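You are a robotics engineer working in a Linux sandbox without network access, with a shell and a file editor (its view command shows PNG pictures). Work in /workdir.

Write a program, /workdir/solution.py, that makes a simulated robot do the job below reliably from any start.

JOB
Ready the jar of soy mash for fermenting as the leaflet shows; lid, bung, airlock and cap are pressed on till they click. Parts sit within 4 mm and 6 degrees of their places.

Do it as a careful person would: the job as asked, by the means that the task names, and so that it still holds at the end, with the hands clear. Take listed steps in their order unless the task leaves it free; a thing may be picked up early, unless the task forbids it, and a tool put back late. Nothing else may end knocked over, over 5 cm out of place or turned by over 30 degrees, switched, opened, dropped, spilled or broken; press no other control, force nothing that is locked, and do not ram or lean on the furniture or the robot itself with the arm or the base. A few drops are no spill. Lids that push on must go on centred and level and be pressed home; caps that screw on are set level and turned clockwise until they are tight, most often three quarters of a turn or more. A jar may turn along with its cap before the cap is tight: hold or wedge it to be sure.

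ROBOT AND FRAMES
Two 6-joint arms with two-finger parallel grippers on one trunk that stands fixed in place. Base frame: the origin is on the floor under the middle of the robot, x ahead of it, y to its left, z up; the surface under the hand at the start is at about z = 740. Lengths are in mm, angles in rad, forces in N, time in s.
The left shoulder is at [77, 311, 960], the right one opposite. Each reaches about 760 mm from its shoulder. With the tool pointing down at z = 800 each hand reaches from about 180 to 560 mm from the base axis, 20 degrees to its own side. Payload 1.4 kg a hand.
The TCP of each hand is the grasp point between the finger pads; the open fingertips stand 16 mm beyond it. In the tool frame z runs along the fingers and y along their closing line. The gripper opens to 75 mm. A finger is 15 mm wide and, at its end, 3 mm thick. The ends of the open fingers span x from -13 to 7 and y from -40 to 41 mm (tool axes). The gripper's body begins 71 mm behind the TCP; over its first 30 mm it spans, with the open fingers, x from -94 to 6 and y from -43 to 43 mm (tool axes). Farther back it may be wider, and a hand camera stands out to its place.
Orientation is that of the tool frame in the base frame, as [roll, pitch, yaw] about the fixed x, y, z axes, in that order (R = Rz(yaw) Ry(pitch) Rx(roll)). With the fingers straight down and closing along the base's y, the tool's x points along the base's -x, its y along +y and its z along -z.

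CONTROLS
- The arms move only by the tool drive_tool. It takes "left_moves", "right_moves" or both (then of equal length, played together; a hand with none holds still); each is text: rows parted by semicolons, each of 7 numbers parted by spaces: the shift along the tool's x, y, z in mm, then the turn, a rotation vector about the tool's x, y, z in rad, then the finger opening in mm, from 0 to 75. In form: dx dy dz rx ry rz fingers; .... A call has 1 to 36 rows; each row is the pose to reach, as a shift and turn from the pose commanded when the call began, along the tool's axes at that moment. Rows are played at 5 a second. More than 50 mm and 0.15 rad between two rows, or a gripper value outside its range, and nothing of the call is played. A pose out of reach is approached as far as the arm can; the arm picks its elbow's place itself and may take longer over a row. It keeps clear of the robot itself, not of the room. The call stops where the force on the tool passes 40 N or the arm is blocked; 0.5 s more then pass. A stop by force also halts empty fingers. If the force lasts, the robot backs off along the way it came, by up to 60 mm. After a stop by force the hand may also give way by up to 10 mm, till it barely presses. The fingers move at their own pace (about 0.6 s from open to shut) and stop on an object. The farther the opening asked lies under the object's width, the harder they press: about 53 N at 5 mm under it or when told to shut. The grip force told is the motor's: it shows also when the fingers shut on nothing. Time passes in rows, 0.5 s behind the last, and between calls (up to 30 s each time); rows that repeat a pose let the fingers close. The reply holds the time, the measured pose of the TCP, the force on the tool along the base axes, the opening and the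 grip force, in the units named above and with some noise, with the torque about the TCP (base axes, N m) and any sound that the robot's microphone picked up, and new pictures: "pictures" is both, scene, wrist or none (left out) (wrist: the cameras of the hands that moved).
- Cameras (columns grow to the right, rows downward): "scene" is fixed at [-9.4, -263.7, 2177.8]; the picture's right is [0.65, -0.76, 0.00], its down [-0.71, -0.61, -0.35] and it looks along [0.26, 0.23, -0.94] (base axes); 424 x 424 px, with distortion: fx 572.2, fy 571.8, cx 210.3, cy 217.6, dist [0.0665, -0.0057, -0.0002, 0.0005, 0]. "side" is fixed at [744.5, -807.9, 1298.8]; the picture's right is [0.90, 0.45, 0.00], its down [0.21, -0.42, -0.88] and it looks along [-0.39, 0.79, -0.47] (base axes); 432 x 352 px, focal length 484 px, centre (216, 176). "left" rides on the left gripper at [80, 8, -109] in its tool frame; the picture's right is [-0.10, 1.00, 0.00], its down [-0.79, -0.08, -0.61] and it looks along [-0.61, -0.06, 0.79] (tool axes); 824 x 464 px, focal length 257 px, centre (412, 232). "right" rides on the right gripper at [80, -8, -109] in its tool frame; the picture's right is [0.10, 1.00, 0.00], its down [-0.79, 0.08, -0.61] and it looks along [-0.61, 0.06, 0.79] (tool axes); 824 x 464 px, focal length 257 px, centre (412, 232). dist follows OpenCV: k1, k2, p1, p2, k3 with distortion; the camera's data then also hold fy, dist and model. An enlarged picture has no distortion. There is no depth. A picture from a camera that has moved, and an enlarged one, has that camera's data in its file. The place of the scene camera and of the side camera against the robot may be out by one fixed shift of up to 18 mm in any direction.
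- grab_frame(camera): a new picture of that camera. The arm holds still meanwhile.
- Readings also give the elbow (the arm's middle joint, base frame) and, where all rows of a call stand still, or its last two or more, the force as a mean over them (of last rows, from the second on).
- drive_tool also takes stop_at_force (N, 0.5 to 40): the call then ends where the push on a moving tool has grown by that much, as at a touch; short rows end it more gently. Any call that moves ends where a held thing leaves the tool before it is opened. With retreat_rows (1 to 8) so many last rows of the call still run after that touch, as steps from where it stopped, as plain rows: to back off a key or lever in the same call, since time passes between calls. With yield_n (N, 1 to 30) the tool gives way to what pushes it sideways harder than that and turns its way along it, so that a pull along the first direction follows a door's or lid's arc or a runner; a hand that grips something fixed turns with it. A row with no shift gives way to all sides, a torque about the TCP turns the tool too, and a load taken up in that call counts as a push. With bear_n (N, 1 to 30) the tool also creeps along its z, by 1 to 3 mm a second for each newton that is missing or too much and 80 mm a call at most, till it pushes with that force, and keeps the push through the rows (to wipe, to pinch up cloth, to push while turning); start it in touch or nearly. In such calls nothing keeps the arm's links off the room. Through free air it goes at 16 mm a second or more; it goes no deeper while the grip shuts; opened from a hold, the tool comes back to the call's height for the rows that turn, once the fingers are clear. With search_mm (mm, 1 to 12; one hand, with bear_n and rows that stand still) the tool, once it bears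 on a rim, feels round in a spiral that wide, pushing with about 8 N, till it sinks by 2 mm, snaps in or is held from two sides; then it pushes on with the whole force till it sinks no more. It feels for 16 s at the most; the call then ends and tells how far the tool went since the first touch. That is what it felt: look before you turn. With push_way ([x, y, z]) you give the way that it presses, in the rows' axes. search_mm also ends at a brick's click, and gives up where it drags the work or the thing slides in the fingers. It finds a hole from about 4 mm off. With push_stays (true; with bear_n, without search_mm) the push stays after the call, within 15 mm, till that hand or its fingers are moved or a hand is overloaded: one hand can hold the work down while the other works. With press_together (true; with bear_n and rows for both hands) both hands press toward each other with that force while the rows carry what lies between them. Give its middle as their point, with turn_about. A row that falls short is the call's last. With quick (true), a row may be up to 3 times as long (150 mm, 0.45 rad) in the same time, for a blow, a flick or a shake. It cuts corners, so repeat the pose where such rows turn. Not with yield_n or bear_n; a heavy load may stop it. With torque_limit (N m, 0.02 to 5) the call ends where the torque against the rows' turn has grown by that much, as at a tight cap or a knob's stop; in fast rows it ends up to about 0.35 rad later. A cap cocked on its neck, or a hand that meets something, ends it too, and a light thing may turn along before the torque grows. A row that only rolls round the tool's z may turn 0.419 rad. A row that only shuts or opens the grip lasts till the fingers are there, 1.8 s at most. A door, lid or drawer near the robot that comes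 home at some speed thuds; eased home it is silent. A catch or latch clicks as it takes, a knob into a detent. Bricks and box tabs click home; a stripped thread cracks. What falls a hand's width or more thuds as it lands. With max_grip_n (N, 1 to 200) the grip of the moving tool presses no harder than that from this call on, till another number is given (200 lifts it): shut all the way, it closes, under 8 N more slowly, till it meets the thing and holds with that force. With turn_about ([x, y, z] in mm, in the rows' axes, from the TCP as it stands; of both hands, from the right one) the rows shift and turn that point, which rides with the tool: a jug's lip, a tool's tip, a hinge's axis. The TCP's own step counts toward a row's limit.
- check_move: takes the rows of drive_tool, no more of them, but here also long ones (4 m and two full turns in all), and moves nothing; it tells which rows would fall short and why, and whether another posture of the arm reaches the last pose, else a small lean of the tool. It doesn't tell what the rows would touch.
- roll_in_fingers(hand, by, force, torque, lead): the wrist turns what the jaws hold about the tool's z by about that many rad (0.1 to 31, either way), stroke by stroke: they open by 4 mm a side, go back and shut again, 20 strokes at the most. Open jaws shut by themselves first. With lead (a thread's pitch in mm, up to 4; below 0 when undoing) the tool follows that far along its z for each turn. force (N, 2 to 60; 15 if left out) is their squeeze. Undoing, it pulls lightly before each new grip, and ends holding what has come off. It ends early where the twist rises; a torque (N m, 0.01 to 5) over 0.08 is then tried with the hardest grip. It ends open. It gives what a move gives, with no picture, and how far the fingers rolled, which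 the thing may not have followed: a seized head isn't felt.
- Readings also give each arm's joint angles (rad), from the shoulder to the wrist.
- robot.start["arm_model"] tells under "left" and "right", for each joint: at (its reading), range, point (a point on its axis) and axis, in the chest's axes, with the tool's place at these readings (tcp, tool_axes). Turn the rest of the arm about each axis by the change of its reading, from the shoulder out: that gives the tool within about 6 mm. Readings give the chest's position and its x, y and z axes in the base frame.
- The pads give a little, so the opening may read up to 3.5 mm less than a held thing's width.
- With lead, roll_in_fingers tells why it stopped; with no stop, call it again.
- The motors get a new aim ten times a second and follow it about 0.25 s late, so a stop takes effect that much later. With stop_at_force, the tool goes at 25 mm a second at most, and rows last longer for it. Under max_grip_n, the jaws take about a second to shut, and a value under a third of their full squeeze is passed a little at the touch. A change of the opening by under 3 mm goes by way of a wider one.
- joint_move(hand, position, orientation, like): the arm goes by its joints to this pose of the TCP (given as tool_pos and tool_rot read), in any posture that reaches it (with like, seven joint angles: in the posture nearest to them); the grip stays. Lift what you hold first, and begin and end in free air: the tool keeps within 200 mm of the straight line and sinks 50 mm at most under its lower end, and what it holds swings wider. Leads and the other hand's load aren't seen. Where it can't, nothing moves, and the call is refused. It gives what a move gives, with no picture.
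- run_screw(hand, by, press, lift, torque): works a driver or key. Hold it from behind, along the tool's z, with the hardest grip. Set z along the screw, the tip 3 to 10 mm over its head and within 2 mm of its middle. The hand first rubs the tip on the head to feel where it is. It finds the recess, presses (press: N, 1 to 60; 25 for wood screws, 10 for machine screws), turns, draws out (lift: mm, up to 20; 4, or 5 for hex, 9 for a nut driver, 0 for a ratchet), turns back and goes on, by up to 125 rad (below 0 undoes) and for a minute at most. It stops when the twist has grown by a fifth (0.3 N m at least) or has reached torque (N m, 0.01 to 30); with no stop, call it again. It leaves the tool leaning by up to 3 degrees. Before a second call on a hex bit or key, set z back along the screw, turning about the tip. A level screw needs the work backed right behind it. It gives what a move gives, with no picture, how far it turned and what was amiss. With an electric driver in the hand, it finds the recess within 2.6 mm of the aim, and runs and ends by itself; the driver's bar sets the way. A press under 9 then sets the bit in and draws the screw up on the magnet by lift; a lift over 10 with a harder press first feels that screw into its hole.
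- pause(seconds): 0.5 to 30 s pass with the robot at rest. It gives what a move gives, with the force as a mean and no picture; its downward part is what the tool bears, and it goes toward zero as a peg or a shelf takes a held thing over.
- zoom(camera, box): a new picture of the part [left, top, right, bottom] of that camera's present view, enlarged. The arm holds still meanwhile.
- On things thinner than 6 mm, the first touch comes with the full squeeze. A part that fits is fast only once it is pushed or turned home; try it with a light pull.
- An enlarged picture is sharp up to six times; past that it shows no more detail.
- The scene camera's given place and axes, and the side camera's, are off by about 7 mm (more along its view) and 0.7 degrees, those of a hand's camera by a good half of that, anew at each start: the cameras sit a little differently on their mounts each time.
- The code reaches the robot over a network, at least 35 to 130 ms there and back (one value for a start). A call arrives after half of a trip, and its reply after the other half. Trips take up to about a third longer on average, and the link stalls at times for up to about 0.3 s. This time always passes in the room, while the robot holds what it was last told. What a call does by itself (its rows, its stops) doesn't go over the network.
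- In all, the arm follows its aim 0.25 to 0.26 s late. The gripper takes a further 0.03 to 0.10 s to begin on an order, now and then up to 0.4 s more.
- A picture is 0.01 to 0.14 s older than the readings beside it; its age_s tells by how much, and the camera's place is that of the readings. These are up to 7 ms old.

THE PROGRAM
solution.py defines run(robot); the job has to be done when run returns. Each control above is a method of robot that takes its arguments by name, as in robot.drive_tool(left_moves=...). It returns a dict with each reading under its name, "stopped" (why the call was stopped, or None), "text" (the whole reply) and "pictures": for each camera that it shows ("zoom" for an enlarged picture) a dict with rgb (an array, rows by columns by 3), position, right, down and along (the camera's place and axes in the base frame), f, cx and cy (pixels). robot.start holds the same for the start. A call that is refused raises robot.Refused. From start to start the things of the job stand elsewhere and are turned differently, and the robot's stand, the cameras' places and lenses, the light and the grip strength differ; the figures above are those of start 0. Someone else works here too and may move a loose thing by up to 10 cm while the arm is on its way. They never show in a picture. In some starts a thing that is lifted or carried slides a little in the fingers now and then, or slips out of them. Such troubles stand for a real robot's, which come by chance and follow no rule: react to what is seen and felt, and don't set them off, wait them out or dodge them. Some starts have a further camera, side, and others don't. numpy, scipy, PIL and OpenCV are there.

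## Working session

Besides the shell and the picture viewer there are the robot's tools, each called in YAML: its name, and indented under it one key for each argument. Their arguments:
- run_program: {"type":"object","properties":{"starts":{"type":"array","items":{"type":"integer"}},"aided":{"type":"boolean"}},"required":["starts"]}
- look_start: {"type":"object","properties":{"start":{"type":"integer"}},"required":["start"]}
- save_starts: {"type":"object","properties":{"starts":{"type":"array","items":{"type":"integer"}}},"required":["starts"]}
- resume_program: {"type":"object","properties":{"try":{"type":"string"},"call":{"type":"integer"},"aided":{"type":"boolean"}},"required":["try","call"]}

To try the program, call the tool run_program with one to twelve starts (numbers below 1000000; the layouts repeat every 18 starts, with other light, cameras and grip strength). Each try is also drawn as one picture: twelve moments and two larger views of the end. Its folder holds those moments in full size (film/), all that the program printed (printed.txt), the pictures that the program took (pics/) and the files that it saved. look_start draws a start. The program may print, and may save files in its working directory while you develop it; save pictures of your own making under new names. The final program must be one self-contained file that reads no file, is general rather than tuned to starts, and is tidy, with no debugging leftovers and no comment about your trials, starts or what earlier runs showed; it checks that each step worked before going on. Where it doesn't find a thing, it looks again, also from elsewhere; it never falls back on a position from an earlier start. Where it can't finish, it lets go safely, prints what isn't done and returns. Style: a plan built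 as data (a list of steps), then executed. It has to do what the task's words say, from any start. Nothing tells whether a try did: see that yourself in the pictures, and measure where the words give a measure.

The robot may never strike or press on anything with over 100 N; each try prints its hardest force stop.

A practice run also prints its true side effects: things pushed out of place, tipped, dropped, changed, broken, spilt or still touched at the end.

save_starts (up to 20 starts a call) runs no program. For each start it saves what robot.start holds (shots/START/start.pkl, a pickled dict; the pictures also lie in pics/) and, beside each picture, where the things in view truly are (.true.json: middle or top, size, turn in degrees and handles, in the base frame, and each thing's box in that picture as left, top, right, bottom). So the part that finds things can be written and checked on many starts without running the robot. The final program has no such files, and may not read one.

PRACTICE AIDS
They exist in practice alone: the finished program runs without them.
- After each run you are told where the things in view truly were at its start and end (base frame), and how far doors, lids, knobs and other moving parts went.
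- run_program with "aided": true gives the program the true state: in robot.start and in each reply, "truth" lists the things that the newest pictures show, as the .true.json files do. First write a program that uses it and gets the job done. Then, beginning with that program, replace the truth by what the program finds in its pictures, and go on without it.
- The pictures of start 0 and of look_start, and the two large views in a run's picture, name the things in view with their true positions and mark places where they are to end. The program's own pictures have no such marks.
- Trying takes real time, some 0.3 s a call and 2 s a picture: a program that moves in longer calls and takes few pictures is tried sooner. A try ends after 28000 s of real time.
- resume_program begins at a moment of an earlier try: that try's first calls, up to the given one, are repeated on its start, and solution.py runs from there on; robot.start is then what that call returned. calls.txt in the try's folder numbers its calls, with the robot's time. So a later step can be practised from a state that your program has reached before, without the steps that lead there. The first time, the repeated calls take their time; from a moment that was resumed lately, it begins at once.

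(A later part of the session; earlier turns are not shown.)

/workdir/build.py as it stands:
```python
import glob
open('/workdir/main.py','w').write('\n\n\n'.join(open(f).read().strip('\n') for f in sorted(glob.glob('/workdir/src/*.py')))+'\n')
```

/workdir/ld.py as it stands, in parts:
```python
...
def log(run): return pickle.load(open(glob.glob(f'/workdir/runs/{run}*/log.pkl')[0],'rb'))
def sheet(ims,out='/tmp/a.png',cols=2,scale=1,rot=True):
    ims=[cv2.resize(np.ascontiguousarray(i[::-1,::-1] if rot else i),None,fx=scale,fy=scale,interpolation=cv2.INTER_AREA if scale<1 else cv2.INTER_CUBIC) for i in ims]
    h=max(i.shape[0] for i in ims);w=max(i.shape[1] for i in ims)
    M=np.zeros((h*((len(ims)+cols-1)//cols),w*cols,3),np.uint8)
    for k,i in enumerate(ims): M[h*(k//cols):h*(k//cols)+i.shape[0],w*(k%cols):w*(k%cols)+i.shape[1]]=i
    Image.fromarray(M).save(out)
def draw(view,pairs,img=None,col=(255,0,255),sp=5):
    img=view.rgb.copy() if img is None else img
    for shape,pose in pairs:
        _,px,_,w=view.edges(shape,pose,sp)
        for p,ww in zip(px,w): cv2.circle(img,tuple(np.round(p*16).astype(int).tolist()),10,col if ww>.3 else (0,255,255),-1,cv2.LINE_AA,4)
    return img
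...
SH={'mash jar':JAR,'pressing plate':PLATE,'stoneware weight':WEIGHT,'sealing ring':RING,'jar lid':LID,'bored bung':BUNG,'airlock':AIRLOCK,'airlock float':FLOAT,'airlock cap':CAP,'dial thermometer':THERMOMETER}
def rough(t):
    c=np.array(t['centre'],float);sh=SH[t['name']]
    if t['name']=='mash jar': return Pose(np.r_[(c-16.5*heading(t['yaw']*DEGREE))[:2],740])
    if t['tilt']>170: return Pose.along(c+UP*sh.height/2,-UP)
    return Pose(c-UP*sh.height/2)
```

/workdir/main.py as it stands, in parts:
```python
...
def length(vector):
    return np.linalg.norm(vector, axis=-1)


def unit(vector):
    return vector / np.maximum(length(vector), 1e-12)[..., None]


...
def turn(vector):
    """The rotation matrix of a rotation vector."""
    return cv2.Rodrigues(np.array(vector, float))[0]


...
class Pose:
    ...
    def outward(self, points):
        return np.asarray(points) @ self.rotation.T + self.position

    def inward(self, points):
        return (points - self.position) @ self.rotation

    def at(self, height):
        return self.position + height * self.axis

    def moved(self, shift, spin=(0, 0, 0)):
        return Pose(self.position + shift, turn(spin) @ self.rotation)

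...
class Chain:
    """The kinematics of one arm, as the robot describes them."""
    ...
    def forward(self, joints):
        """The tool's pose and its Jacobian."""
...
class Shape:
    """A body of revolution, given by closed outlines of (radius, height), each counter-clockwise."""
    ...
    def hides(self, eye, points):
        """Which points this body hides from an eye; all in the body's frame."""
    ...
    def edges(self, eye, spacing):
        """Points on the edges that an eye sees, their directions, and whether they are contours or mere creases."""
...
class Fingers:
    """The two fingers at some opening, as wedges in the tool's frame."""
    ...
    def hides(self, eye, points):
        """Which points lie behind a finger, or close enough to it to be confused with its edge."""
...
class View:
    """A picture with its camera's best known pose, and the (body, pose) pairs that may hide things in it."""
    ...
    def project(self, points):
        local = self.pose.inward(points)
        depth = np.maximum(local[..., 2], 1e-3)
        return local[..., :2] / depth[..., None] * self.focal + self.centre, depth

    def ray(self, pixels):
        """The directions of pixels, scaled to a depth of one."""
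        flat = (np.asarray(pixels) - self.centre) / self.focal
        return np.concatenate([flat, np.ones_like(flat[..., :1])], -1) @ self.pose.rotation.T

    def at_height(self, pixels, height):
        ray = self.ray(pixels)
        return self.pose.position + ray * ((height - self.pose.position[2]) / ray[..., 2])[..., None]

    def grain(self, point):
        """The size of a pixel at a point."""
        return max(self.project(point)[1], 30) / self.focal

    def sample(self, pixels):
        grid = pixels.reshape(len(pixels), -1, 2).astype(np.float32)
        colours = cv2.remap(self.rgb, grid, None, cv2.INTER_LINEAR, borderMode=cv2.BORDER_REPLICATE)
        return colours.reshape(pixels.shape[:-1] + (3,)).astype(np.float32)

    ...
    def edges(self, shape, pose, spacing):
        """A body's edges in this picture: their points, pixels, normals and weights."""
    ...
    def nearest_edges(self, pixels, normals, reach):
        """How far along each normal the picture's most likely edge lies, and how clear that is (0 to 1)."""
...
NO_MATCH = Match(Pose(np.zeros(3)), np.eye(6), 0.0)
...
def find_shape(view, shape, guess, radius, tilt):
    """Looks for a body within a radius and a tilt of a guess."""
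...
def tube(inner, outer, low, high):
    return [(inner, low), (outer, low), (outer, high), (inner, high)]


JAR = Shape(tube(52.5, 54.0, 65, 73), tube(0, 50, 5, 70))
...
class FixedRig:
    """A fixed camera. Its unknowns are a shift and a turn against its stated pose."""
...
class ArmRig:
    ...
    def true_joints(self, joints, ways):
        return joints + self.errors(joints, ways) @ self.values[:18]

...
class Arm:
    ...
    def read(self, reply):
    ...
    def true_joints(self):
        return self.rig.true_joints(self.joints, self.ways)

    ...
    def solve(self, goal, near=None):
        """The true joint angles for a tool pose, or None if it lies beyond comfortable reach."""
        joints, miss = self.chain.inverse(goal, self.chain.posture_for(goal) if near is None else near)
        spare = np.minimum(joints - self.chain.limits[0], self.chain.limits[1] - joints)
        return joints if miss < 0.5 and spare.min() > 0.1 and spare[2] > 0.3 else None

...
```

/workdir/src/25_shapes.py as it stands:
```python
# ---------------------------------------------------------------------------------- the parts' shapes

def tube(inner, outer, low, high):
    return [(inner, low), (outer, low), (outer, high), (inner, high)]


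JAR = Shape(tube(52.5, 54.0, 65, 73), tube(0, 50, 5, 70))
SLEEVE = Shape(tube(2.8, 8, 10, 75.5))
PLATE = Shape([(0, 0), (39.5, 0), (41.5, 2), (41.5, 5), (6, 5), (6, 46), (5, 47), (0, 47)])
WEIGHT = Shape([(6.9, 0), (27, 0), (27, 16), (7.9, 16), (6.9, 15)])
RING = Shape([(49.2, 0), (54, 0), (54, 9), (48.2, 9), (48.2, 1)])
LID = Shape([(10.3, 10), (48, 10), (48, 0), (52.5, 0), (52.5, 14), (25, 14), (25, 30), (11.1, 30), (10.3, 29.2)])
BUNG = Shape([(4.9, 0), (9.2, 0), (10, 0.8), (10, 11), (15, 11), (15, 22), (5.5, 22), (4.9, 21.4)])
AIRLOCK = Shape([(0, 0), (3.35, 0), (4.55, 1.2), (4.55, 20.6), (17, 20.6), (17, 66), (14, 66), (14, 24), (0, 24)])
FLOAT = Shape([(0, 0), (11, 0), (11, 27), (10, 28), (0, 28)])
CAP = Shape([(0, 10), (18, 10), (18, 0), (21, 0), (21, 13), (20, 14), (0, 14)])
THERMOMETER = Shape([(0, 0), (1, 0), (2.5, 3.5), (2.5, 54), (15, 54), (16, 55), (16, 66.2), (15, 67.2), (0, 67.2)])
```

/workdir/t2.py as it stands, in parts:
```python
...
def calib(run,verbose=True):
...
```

View /tmp/a.png

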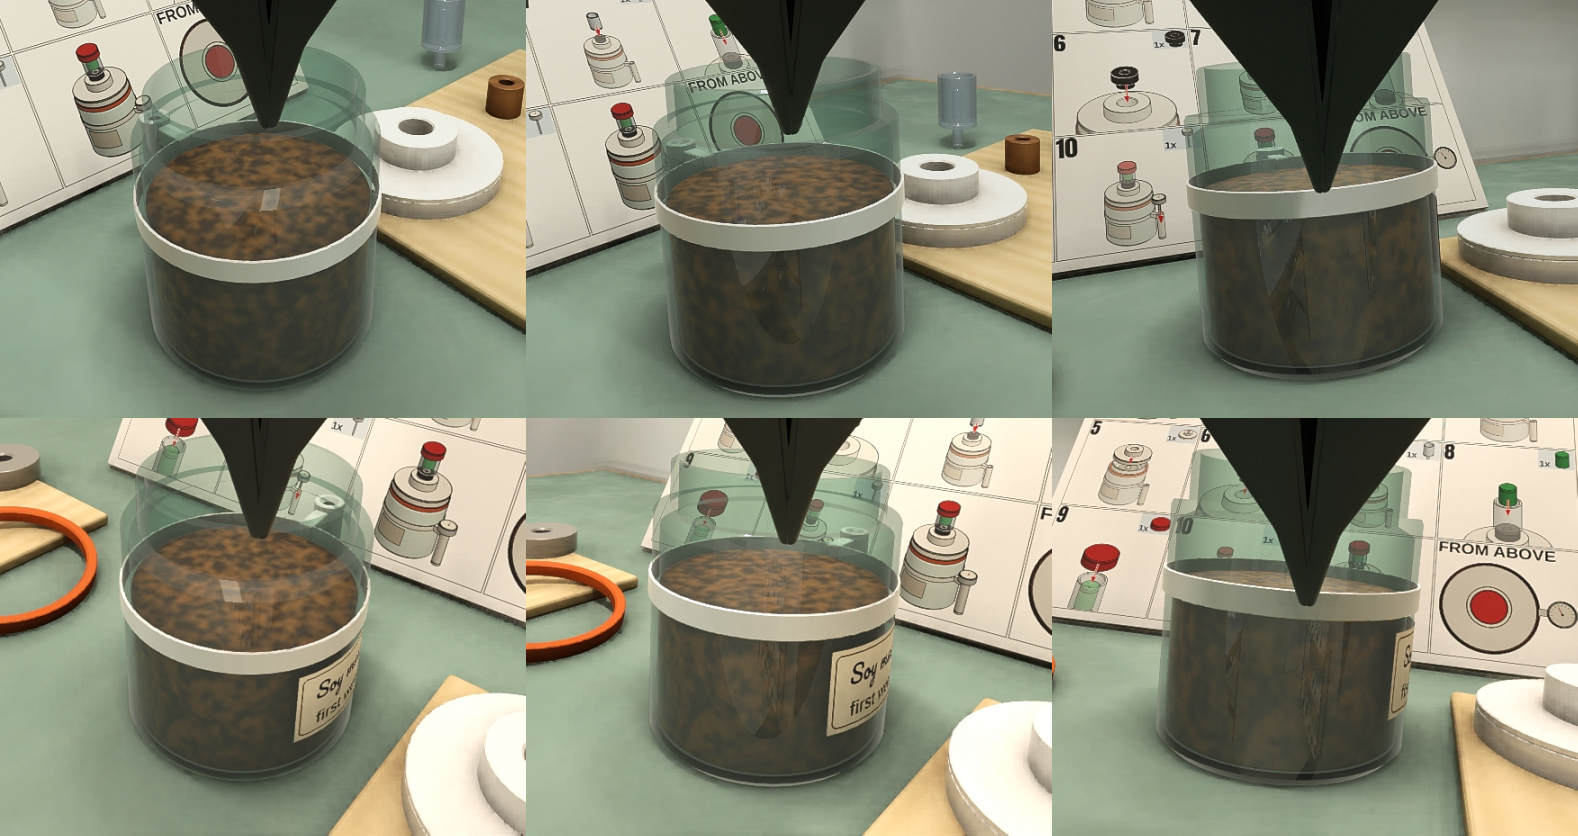

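```bash
cd /workdir; cat > dimfit.py <<'E'
from ld import *
def dimfit(make,p0,sig,groups,clear=(),reaches=(6,5,4,3,3,2.5,2.5,2,2),tilt=.2):
    """make(*p)->list of outlines; groups=[[pose,[views]]]; clear = indexes of transparent outlines"""
    p=np.array(p0,float);n=len(p);poses=[g[0] for g in groups]
    for reach in reaches:
        O=[np.array(o,float) for o in make(*p)];sh=Shape(*O)
        if clear: sh.solid=np.zeros_like(sh.solid);s2=Shape(*[o for i,o in enumerate(O) if i not in clear]).solid;sh.solid[:s2.shape[0],:s2.shape[1]]=s2
        A=np.vstack(O);B=np.vstack([np.roll(o,-1,0) for o in O])
        dO=[[np.array(o,float)-o0 for o,o0 in zip(make(*(p+np.eye(n)[i]*.01)),O)] for i in range(n)]
        dA=np.array([np.vstack(d) for d in dO])*100;dB=np.array([np.vstack([np.roll(o,-1,0) for o in d]) for d in dO])*100
        Js,rs,ws=[],[],[]
        for gi,g in enumerate(groups):
            for v in g[1]:
                P,px,nn,w=v.edges(sh,poses[gi],3)
                if len(P)<5: continue
                off,cl=v.nearest_edges(px,nn,reach);L=poses[gi].inward(P);rz=np.c_[np.hypot(L[:,0],L[:,1]),L[:,2]]
                t=np.clip(((rz[:,None]-A)*(B-A)).sum(2)/((B-A)**2).sum(1),0,1);k=length(A+t[...,None]*(B-A)-rz[:,None]).argmin(1);t=t[np.arange(len(k)),k,None]
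                d=dA[:,k]*(1-t)+dB[:,k]*t;rad=unit(L*[1,1,0])@poses[gi].rotation.T
                sl=(nn*(px-v.centre)).sum(1)/v.focal;gr=(np.c_[nn,-sl]*(v.focal/v.project(P)[1])[:,None])@v.pose.rotation.T
                J=np.zeros((len(P),n+6*len(groups)));J[:,:n]=(d[...,0]*(rad*gr).sum(1)+d[...,1]*(gr@poses[gi].axis)).T
                J[:,n+6*gi:n+6*gi+6]=np.c_[gr,np.cross(P-poses[gi].position,gr)];Js.append(J);rs.append(off);ws.append(w*cl)
        J,r,w=np.vstack(Js),np.concatenate(rs),np.concatenate(ws);pr=np.diag(np.r_[sig,np.tile([30]*3+[tilt]*3,len(groups))]**-2.);x=np.zeros(J.shape[1])
        for sc in np.array([2,1.4,1,1])*reach/3:
            tr=w/(1+((r-J@x)/sc)**2)**2;x=np.linalg.solve(J.T@(J*tr[:,None])+pr,J.T@(tr*r)+pr@np.r_[p0-p,np.zeros(6*len(groups))])
        p=p+x[:n];poses=[q.moved(*x[n+6*i:n+6*i+6].reshape(2,3)) for i,q in enumerate(poses)]
    return p,poses,sh
E
cat > t7.py <<'E'
from t2 import *
from dimfit import dimfit
G=[]
for run in('020_start108',):
  d,rigs,C,M=calib(run,False)
  for s in d['shots']:
    if s['tag']=='jar':
      v=s['view'];r=rigs[s['side']];v.screens=[(Fingers(0),r.chain.forward(r.true_joints(s['joints'],s['ways']))[0])]
      m=find_shape(v,Shape(tube(53,54,63.5,73),tube(0,49,4,66)),M[0][2].pose,12,0);print(m.quality,m.pose.position-M[0][2].pose.position);G.append([m.pose,[v]])
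mk=lambda zb,zt,ri,rm,m0,m1:[tube(ri,54,zb,zt),tube(0,rm,m0,m1)]
p,poses,sh=dimfit(mk,[63.5,73,53,49,4,66],[2,.001,.5,2,2,2],G);print(p)
for g,q in zip(G,poses): g[0]=q;print(q.position-M[0][2].pose.position,q.tilt*57)
mk2=lambda z0,R,zs,rn,H,ri:mk(*p)+[[(0,z0),(R,z0),(R,zs),(rn,zs),(rn,H),(ri,H),(ri,zs-3),(0,zs-3)]]
p2,poses,sh=dimfit(mk2,[0,52,101,46,120,43],[2,2,3,2,2,2],G,clear=(2,),reaches=(8,8,6,5,4,3,3,2.5,2.5));print(p2)
sheet([draw(g[1][0],[(sh,q)],sp=9)[:,120:704] for g,q in zip(G,poses)][1:3]+[draw(g[1][0],[(sh,q)],sp=9)[:,120:704] for g,q in zip(G,poses)][5:6],cols=3,scale=1)
E
python3 t7.py
```

```text
0.6052093182249968 [-2.51  0.95  0.54]
0.8099679304158414 [-7.23  4.06  0.7 ]
0.7644913593692748 [-8.78  0.47 -0.91]
0.6520996788447774 [-3.64  0.94  0.95]
0.8005344280365997 [-10.34  -4.4    2.85]
0.7717169140134928 [-12.61   4.35   0.03]
[63.   73.   54.   49.68  4.59 67.48]
[-1.9  -0.68 -0.9 ] 0.35349125468890463
[-7.97  4.52  1.06] 0.8936347171435939
[-8.65  0.18 -0.88] 1.2180894961358129
[-3.94  0.61  1.18] 0.256639705413859
[-10.82  -4.79   3.04] 1.0688740446784446
[-14.69   3.15   0.45] 1.501415715911024
[  3.1   53.08 100.69  46.49 120.26  42.85]
```

View /tmp/a.png

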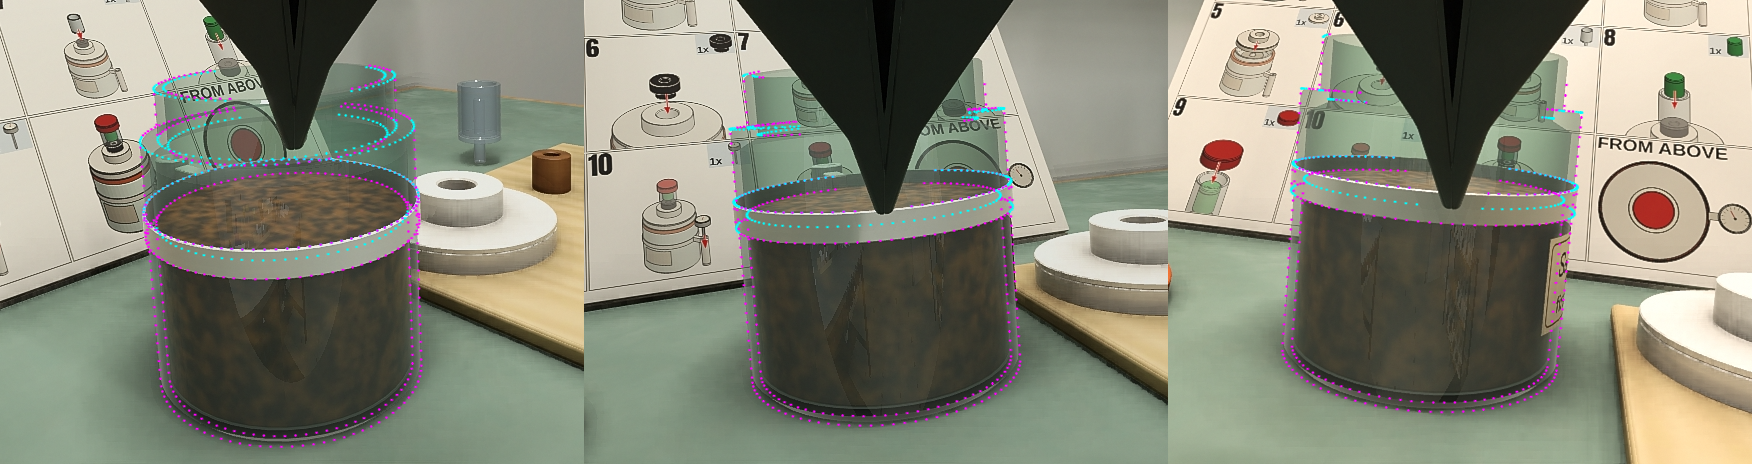

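```bash
cd /workdir
python3 - <<'E'
from ld import *
np.set_printoptions(precision=4)
for run in('019_start100','020_start120'):
 st=log(run)['start']
 for side in('left','right')[:1+(run<'02')]:
  c=Chain(st,side);print(c.rest,c.limits.tolist())
  # zero configuration
  q=np.array([0,0,np.pi/2,np.pi/2,np.pi/2,0.]);rot,sh=np.eye(3),np.zeros(3)
  for i,a in enumerate(q-c.rest):
    ax,p=rot@c.axes[i],rot@c.points[i]+sh;print(i,ax,p.round(1));rot=rot@turn(c.axes[i]*a);sh=p-rot@c.points[i]
  T=c.forward(q)[0];print(T.position,T.rotation.round(3).tolist())
E
```

```text
[-0.6091  0.0857  1.5589  1.4909  1.5849 -0.6006] [[-2.58309, -1.53589, 0.03491, -1.53589, 0.03491, -2.05949], [3.01942, 2.05949, 3.05433, 1.53589, 3.10669, 2.05949]]
0 [ 0.  0. -1.] [ 60.1 300.1 919. ]
1 [0.0001 1.     0.    ] [ 80.1 300.1 959.9]
2 [ 0.0001  1.     -0.    ] [  80.   300.1 1223.9]
3 [0.0001 1.     0.    ] [ 325.1  300.  1283.9]
4 [ 1.     -0.0001 -0.    ] [ 364.6  300.1 1210. ]
5 [ 0. -0.  1.] [ 325.1  300.1 1174.6]
[ 281.0954  300.1251 1043.6529] [[-1.0, 0.0, -0.0], [0.0, 1.0, 0.0], [0.0, 0.0, -1.0]]
[0.5044 0.2065 1.5516 1.379  1.5629 0.5   ] [[-2.58309, -1.53589, 0.03491, -1.53589, 0.03491, -2.05949], [3.01942, 2.05949, 3.05433, 1.53589, 3.10669, 2.05949]]
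0 [0. 0. 1.] [  60.1 -299.9  919. ]
1 [0. 1. 0.] [  80.1 -299.9  959.9]
2 [ 0.  1. -0.] [  80.1 -299.9 1223.9]
3 [ 0.  1. -0.] [ 325.1 -299.9 1283.9]
4 [-1.      0.      0.0001] [ 364.6 -299.9 1209.9]
5 [-0.0001 -0.     -1.    ] [ 325.1 -299.9 1174.6]
[ 281.0515 -299.9175 1043.5753] [[-1.0, 0.0, -0.0], [0.0, 1.0, -0.0], [0.0, -0.0, -1.0]]
[0.773  0.2999 1.4333 1.3998 1.5615 0.7683] [[-2.58309, -1.53589, 0.03491, -1.53589, 0.03491, -2.05949], [3.01942, 2.05949, 3.05433, 1.53589, 3.10669, 2.05949]]
0 [ 0.  0. -1.] [ 60.  300.1 919. ]
1 [0. 1. 0.] [ 80.  300.1 959.9]
2 [ 0.  1. -0.] [  80.   300.1 1223.9]
3 [ 0.  1. -0.] [ 324.9  300.1 1283.9]
4 [1.     0.0001 0.0001] [ 364.5  300.2 1209.9]
5 [-0.0001 -0.0001  1.    ] [ 325.   300.1 1174.6]
[ 281.0011  300.0827 1043.6221] [[-1.0, -0.0, 0.0], [-0.0, 1.0, 0.0], [-0.0, 0.0, -1.0]]
```

```bash
cd /workdir; python3 - <<'E'
from ld import *
ims=[log(r)['over']['rgb'] for r in('020_start108','020_start110','020_start112','020_start114','020_start115','020_start120','020_start125','019_start104')]
print([i.shape for i in ims])
ims=[cv2.resize(i,None,fx=480/max(i.shape),fy=480/max(i.shape),interpolation=cv2.INTER_AREA) for i in ims]
sheet(ims,cols=4,rot=False)
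E
```

```text
[(1165, 1625, 3), (1235, 1557, 3), (1329, 1343, 3), (1544, 1590, 3), (1254, 1643, 3), (1424, 930, 3), (1444, 1574, 3), (981, 1467, 3)]
```

View /tmp/a.png

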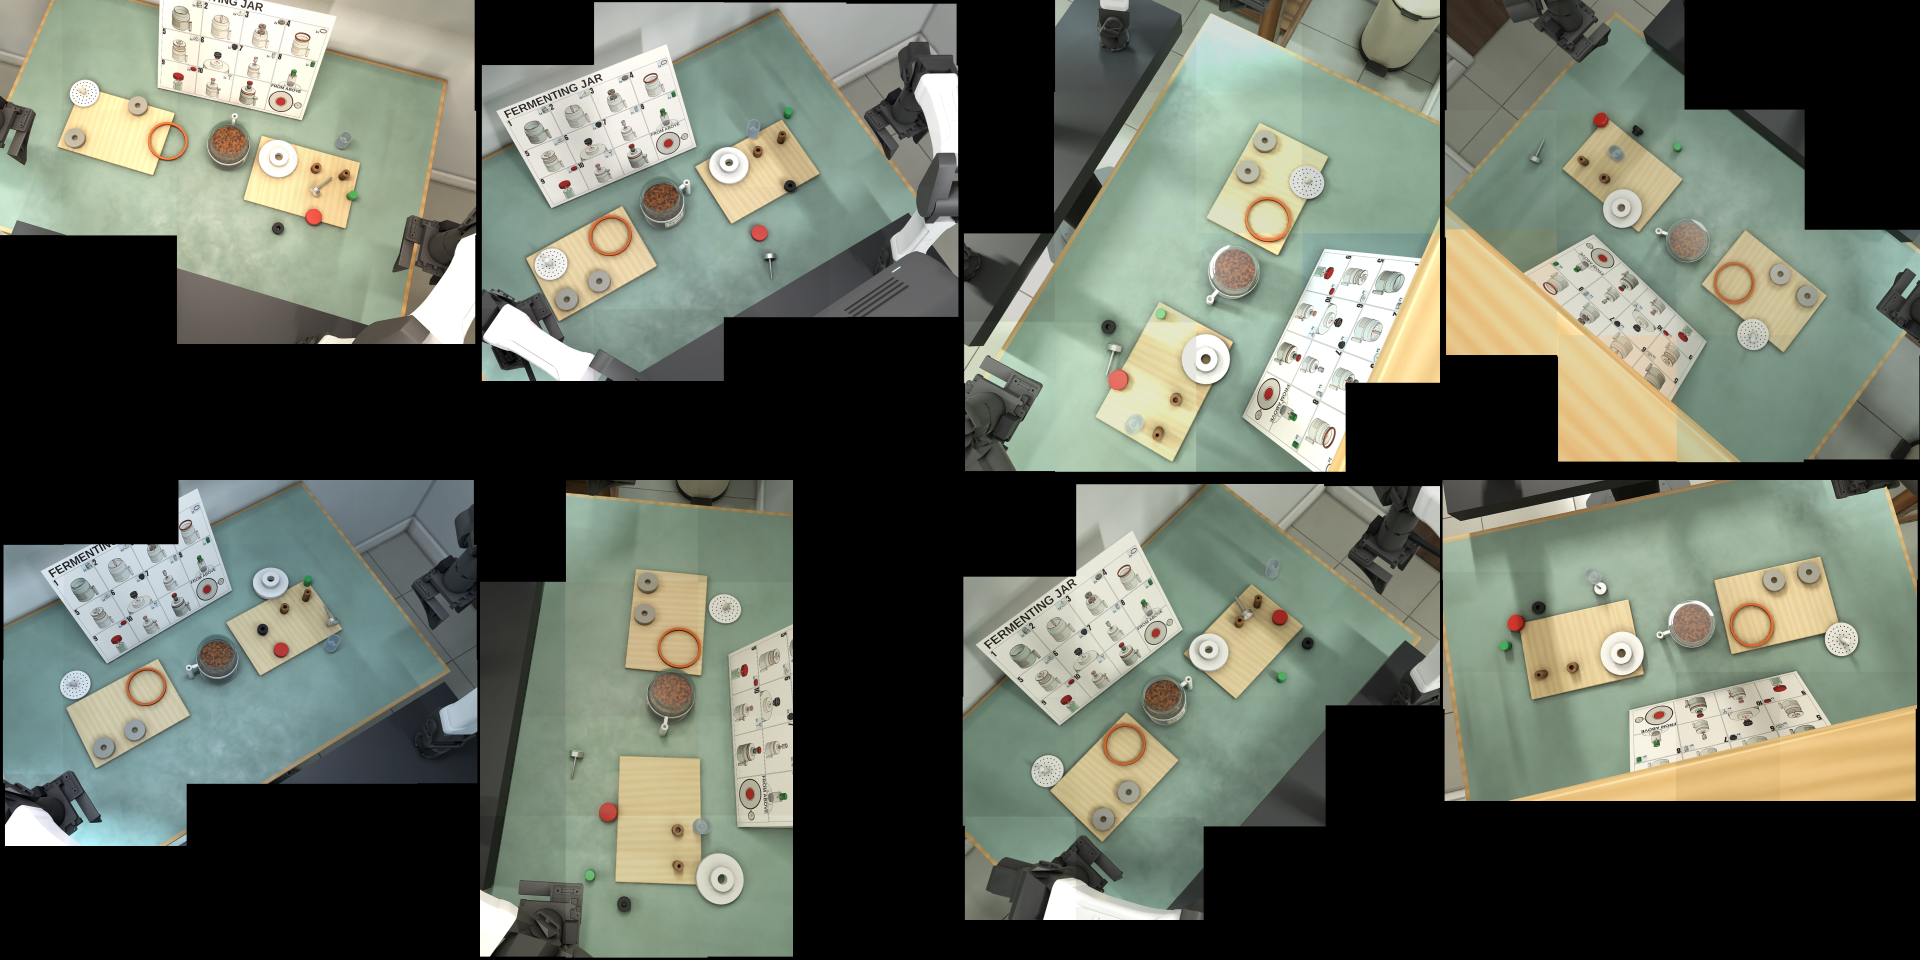

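```bash
cd /workdir; python3 - <<'E'
s=open('src/25_shapes.py').read()
s=s.replace("JAR = Shape(tube(52.5, 54.0, 65, 73), tube(0, 50, 5, 70))","JAR = Shape(tube(53.2, 54, 63, 73), tube(0, 49.7, 4.5, 67.5))\nGLASS = Shape([(0, 0), (54, 0), (54, 100.5), (46.5, 100.5), (46.5, 120), (43, 120), (43, 67.5), (0, 67.5)])")
open('src/25_shapes.py','w').write(s)
E
python3 build.py; cat > t8.py <<'E'
from ld import *
import json
for s in range(18):
  T=json.load(open(glob.glob(f'shots/{s}/pics/*scene.true.json')[0]));T=T if isinstance(T,list) else T.get('things',T)
  print([(t['centre'][:2],t['yaw'],t['size']) for t in T if 'leaf' in t['name']],end='')
print()
R=['019_start100','019_start104']+[f'020_start{s}' for s in(108,110,112,114,115,120,125)];out={}
for run in R:
  d=log(run);st=d['start'];v=View(d['over'],FixedRig(st['pictures']['scene']))
  g=np.mgrid[250:620:10,-500:500:10].reshape(2,-1).T;ref=np.median(v.sample(v.project(np.c_[g,np.full(len(g),740)])[0]),0);print(run,ref)
  v.rgb=cv2.transform(v.rgb,np.diag(np.array([105,135,118])/ref))
  for t in st['truth']:
    if t['name'] in SH and (t['tilt']<40 or t['tilt']>170):
      sh=SH[t['name']];m=find_shape(v,sh,rough(t),30,0);c=v.project(m.pose.at(sh.middle))[0];h=sh.size/v.grain(m.pose.position)
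      px=c+np.mgrid[-1:1:30j,-1:1:30j].reshape(2,-1).T*h;far=v.pose.position+v.ray(px)*2500
      ins=sh.hides(m.pose.inward(v.pose.position),m.pose.inward(v.at_height(px,600)));col=v.sample(px[ins])
    elif 'board' in t['name']:
      col=v.sample(v.project(np.c_[np.array(t['centre'][:2])+np.mgrid[-80:80:8,-120:120:8].reshape(2,-1).T,np.full(600,750)])[0]);m=NO_MATCH
    else: continue
    out.setdefault(t['name'],[]).append((np.median(col,0),m.quality))
  out.setdefault('table',[]).extend((np.percentile(v.sample(v.project(np.c_[g,np.full(len(g),740)])[0]),q,axis=0),0) for q in (20,))
for k,L in out.items():
  c=np.array([l[0] for l in L],np.float32);hsv=cv2.cvtColor(c[None],cv2.COLOR_RGB2HSV)[0]
  print(k);print('  H',hsv[:,0].round().astype(int),'S',(hsv[:,1]*100).round().astype(int),'V',hsv[:,2].round().astype(int),'q',np.array([l[1] for l in L]))
E
python3 t8.py
```

```text
[][][][][][][][][][][][][][][][][][]
019_start100 [134. 162. 142.]
019_start104 [151. 168. 144.]
020_start108 [185. 197. 164.]
020_start110 [139. 162. 147.]
020_start112 [175. 200. 174.]
020_start114 [135. 155. 135.]
020_start115 [126. 158. 155.]
020_start120 [142. 157. 133.]
020_start125 [128. 151. 129.]
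mash jar
  H [40 47 42 37 41 69 40 51 44] S [27 17 30 31 17 12 31 21 39] V [ 78 105  79  83  96 114  78  90  86] q [0.74 0.61 0.7  0.77 0.65 0.71 0.79 0.81 0.74]
pressing plate
  H [155 158 187 145 174 161 140 164 160] S [ 9 12 19 10 13 13  9 13 10] V [184 182 179 200 144 174 190 181 189] q [0.83 0.91 0.85 0.89 0.81 0.89 0.87 0.86 0.87]
stoneware weight
  H [120 125 128 132 139 136 130 130 134 131 145 139 129 125 125 122 130 134] S [ 8  8 11 11 12 11  9  8 13 12 12 11 10  9 10 10  9  9] V [107 138 134 142 129 134 134 142 129 128 137 150 132 138 127 129 128 145] q [0.84 0.88 0.86 0.88 0.9  0.88 0.81 0.84 0.91 0.89 0.82 0.79 0.81 0.84 0.92 0.91 0.86 0.81]
sealing ring
  H [24 26 28 23 28 25 23 26 24] S [74 72 68 74 66 68 74 72 73] V [160 148 142 162 133 151 159 142 158] q [0.98 0.97 0.94 0.98 0.95 0.95 0.98 0.97 0.98]
airlock float
  H [139 136 136 140 140 138 138 136 138] S [62 63 61 64 40 53 63 49 59] V [127 136 119 119 147 146 100 156 151] q [0.76 0.79 0.86 0.9  0.77 0.87 0.83 0.85 0.81]
dial thermometer
  H [174 182] S [ 9 13] V [208 199] q [0.81 0.77]
jar lid
  H [155 170 192 145 159 156 139 162 160] S [ 9 12 20  9 12 11  9 14  9] V [198 197 181 208 170 183 175 185 204] q [0.92 0.95 0.92 0.89 0.94 0.83 0.91 0.94 0.88]
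bored bung
  H [180 140 168 172 156 192 150 160] S [10 11 11 11 13 14 13 11] V [42 27 46 38 38 36 46 28] q [0.93 0.91 0.91 0.94 0.88 0.94 0.78 0.94]
airlock
  H [180 175 180 180 154 165 181 173 178] S [21 18 22 20 16 17 23 21 19] V [112 135  98 119 140 115 100 130 124] q [0.95 0.73 0.9  0.92 0.9  0.89 0.91 0.9  0.9 ]
airlock cap
  H [4 5 6 4 7 5 3 5 4] S [78 74 62 63 53 80 71 59 77] V [125 132 138 162 139 128 150 138 125] q [0.71 0.71 0.86 0.9  0.8  0.59 0.89 0.77 0.86]
airlock board
  H [62 68 76 60 87 65 59 76 60] S [25 24 23 25 22 22 27 23 24] V [163 164 150 165 153 152 153 167 173] q [0. 0. 0. 0. 0. 0. 0. 0. 0.]
weight board
  H [60 68 96 61 89 71 61 68 58] S [23 23 22 24 21 21 25 23 23] V [167 162 167 171 148 161 167 155 167] q [0. 0. 0. 0. 0. 0. 0. 0. 0.]
table
  H [143 140 149 147 145 149 148 147 144] S [22 23 24 22 24 24 24 25 22] V [118 118 119 121 121 122 117 124 114] q [0 0 0 0 0 0 0 0 0]
```

```bash
cd /workdir; cat > t8.py <<'E'
from ld import *
R=['019_start100','019_start104']+[f'020_start{s}' for s in(108,110,112,114,115,120,125)];out={}
def tint(c): c=np.log(c+6.);return np.stack([c[...,0]-c[...,1],c[...,2]-c[...,1],c[...,1]],-1)
rng=np.random.default_rng(0)
for run in R:
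  d=log(run);st=d['start'];v=View(d['over'],FixedRig(st['pictures']['scene']))
  g=np.mgrid[250:620:10,-500:500:10].reshape(2,-1).T;c=tint(v.sample(v.project(np.c_[g,np.full(len(g),740)])[0]));ref=np.median(c,0)
  for i in range(8): w=np.exp(-((c-ref)**2/np.array([.06,.06,.4])**2).sum(1)/2);ref=w@c/w.sum()
  print(run,ref);out.setdefault('table',[]).append((c-ref)[w>.02])
  for t in st['truth']:
    if t['name'] in SH and (t['tilt']<40 or t['tilt']>170):
      sh=SH[t['name']];m=find_shape(v,sh,rough(t),30,0);z,r=np.nonzero(sh.solid);k=rng.choice(len(r),300,p=(r+.5)/(r+.5).sum());a=rng.uniform(0,7,300)
      P=np.c_[r[k]*.25*np.cos(a),r[k]*.25*np.sin(a),z[k]*.25-1];col=v.sample(v.project(m.pose.outward(P))[0])
    elif 'board' in t['name']:
      col=v.sample(v.project(np.c_[np.array(t['centre'][:2])+np.mgrid[-80:80:8,-120:120:8].reshape(2,-1).T,np.full(600,750)])[0])
    else: continue
    out.setdefault(t['name'],[]).append(tint(col)-ref)
for k,L in out.items():
  m=np.array([np.median(l,0) for l in L]);A=np.vstack(L)
  print('%18s'%k,'medians',m.min(0),m.max(0),' pixels 10/90',np.percentile(A,10,axis=0),np.percentile(A,90,axis=0))
E
python3 t8.py; grep -l leaflet shots/*/pics/*.true.json | wc -l; python3 - <<'E'
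import json,glob
for s in range(18):
  for f in glob.glob(f'/workdir/shots/{s}/pics/*.true.json'):
    T=json.load(open(f));T=T if isinstance(T,list) else T.get('things',T)
    L=[(t['centre'],t['yaw'],t['size']) for t in T if 'leaf' in t['name']]
    if L: print(s,L[0],end='; ');break
E
```

```text
019_start100 [-0.19 -0.1   5.08]
019_start104 [-0.13 -0.13  5.12]
020_start108 [-0.08 -0.15  5.26]
020_start110 [-0.16 -0.07  5.09]
020_start112 [-0.15 -0.12  5.29]
020_start114 [-0.16 -0.1   5.04]
020_start115 [-0.23  0.01  5.05]
020_start120 [-0.12 -0.15  5.06]
020_start125 [-0.17 -0.13  5.01]
             table medians [-0. -0.  0.] [0.   0.   0.03]  pixels 10/90 [-0.02 -0.02 -0.14] [0.03 0.02 0.11]
          mash jar medians [ 0.28 -0.18 -0.57] [ 0.53 -0.01 -0.12]  pixels 10/90 [ 0.14 -0.32 -0.73] [ 0.55  0.02 -0.12]
    pressing plate medians [0.08 0.05 0.1 ] [0.17 0.13 0.41]  pixels 10/90 [0.12 0.04 0.09] [0.17 0.1  0.4 ]
  stoneware weight medians [ 0.13  0.01 -0.17] [0.17 0.04 0.14]  pixels 10/90 [ 0.14 -0.02 -0.19] [0.18 0.04 0.11]
      sealing ring medians [ 0.65 -0.59 -0.39] [ 0.85 -0.48 -0.34]  pixels 10/90 [ 0.66 -0.65 -0.68] [ 0.88 -0.46 -0.3 ]
     airlock float medians [-0.78 -0.53 -0.16] [-0.23 -0.2   0.19]  pixels 10/90 [-0.79 -0.56 -0.47] [-0.24 -0.26  0.17]
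  dial thermometer medians [0.13 0.09 0.39] [0.16 0.11 0.43]  pixels 10/90 [ 0.05 -0.01 -0.37] [0.16 0.12 0.47]
           jar lid medians [0.09 0.04 0.27] [0.17 0.15 0.47]  pixels 10/90 [0.11 0.04 0.18] [0.17 0.12 0.46]
        bored bung medians [ 0.12  0.06 -1.43] [ 0.16  0.11 -0.97]  pixels 10/90 [ 0.11  0.03 -1.87] [ 0.18  0.13 -0.97]
           airlock medians [ 0.02  0.04 -0.27] [0.09 0.11 0.06]  pixels 10/90 [ 0.02  0.04 -0.26] [0.1  0.13 0.07]
       airlock cap medians [ 0.86 -0.13 -1.26] [ 1.51  0.01 -0.55]  pixels 10/90 [ 0.86 -0.21 -1.26] [ 1.47  0.01 -0.58]
     airlock board medians [ 0.15 -0.19  0.15] [ 0.26 -0.13  0.29]  pixels 10/90 [ 0.15 -0.21 -0.04] [0.28 0.06 0.32]
      weight board medians [ 0.13 -0.16  0.13] [ 0.26 -0.11  0.26]  pixels 10/90 [ 0.14 -0.19 -0.05] [0.28 0.01 0.29]
0
```

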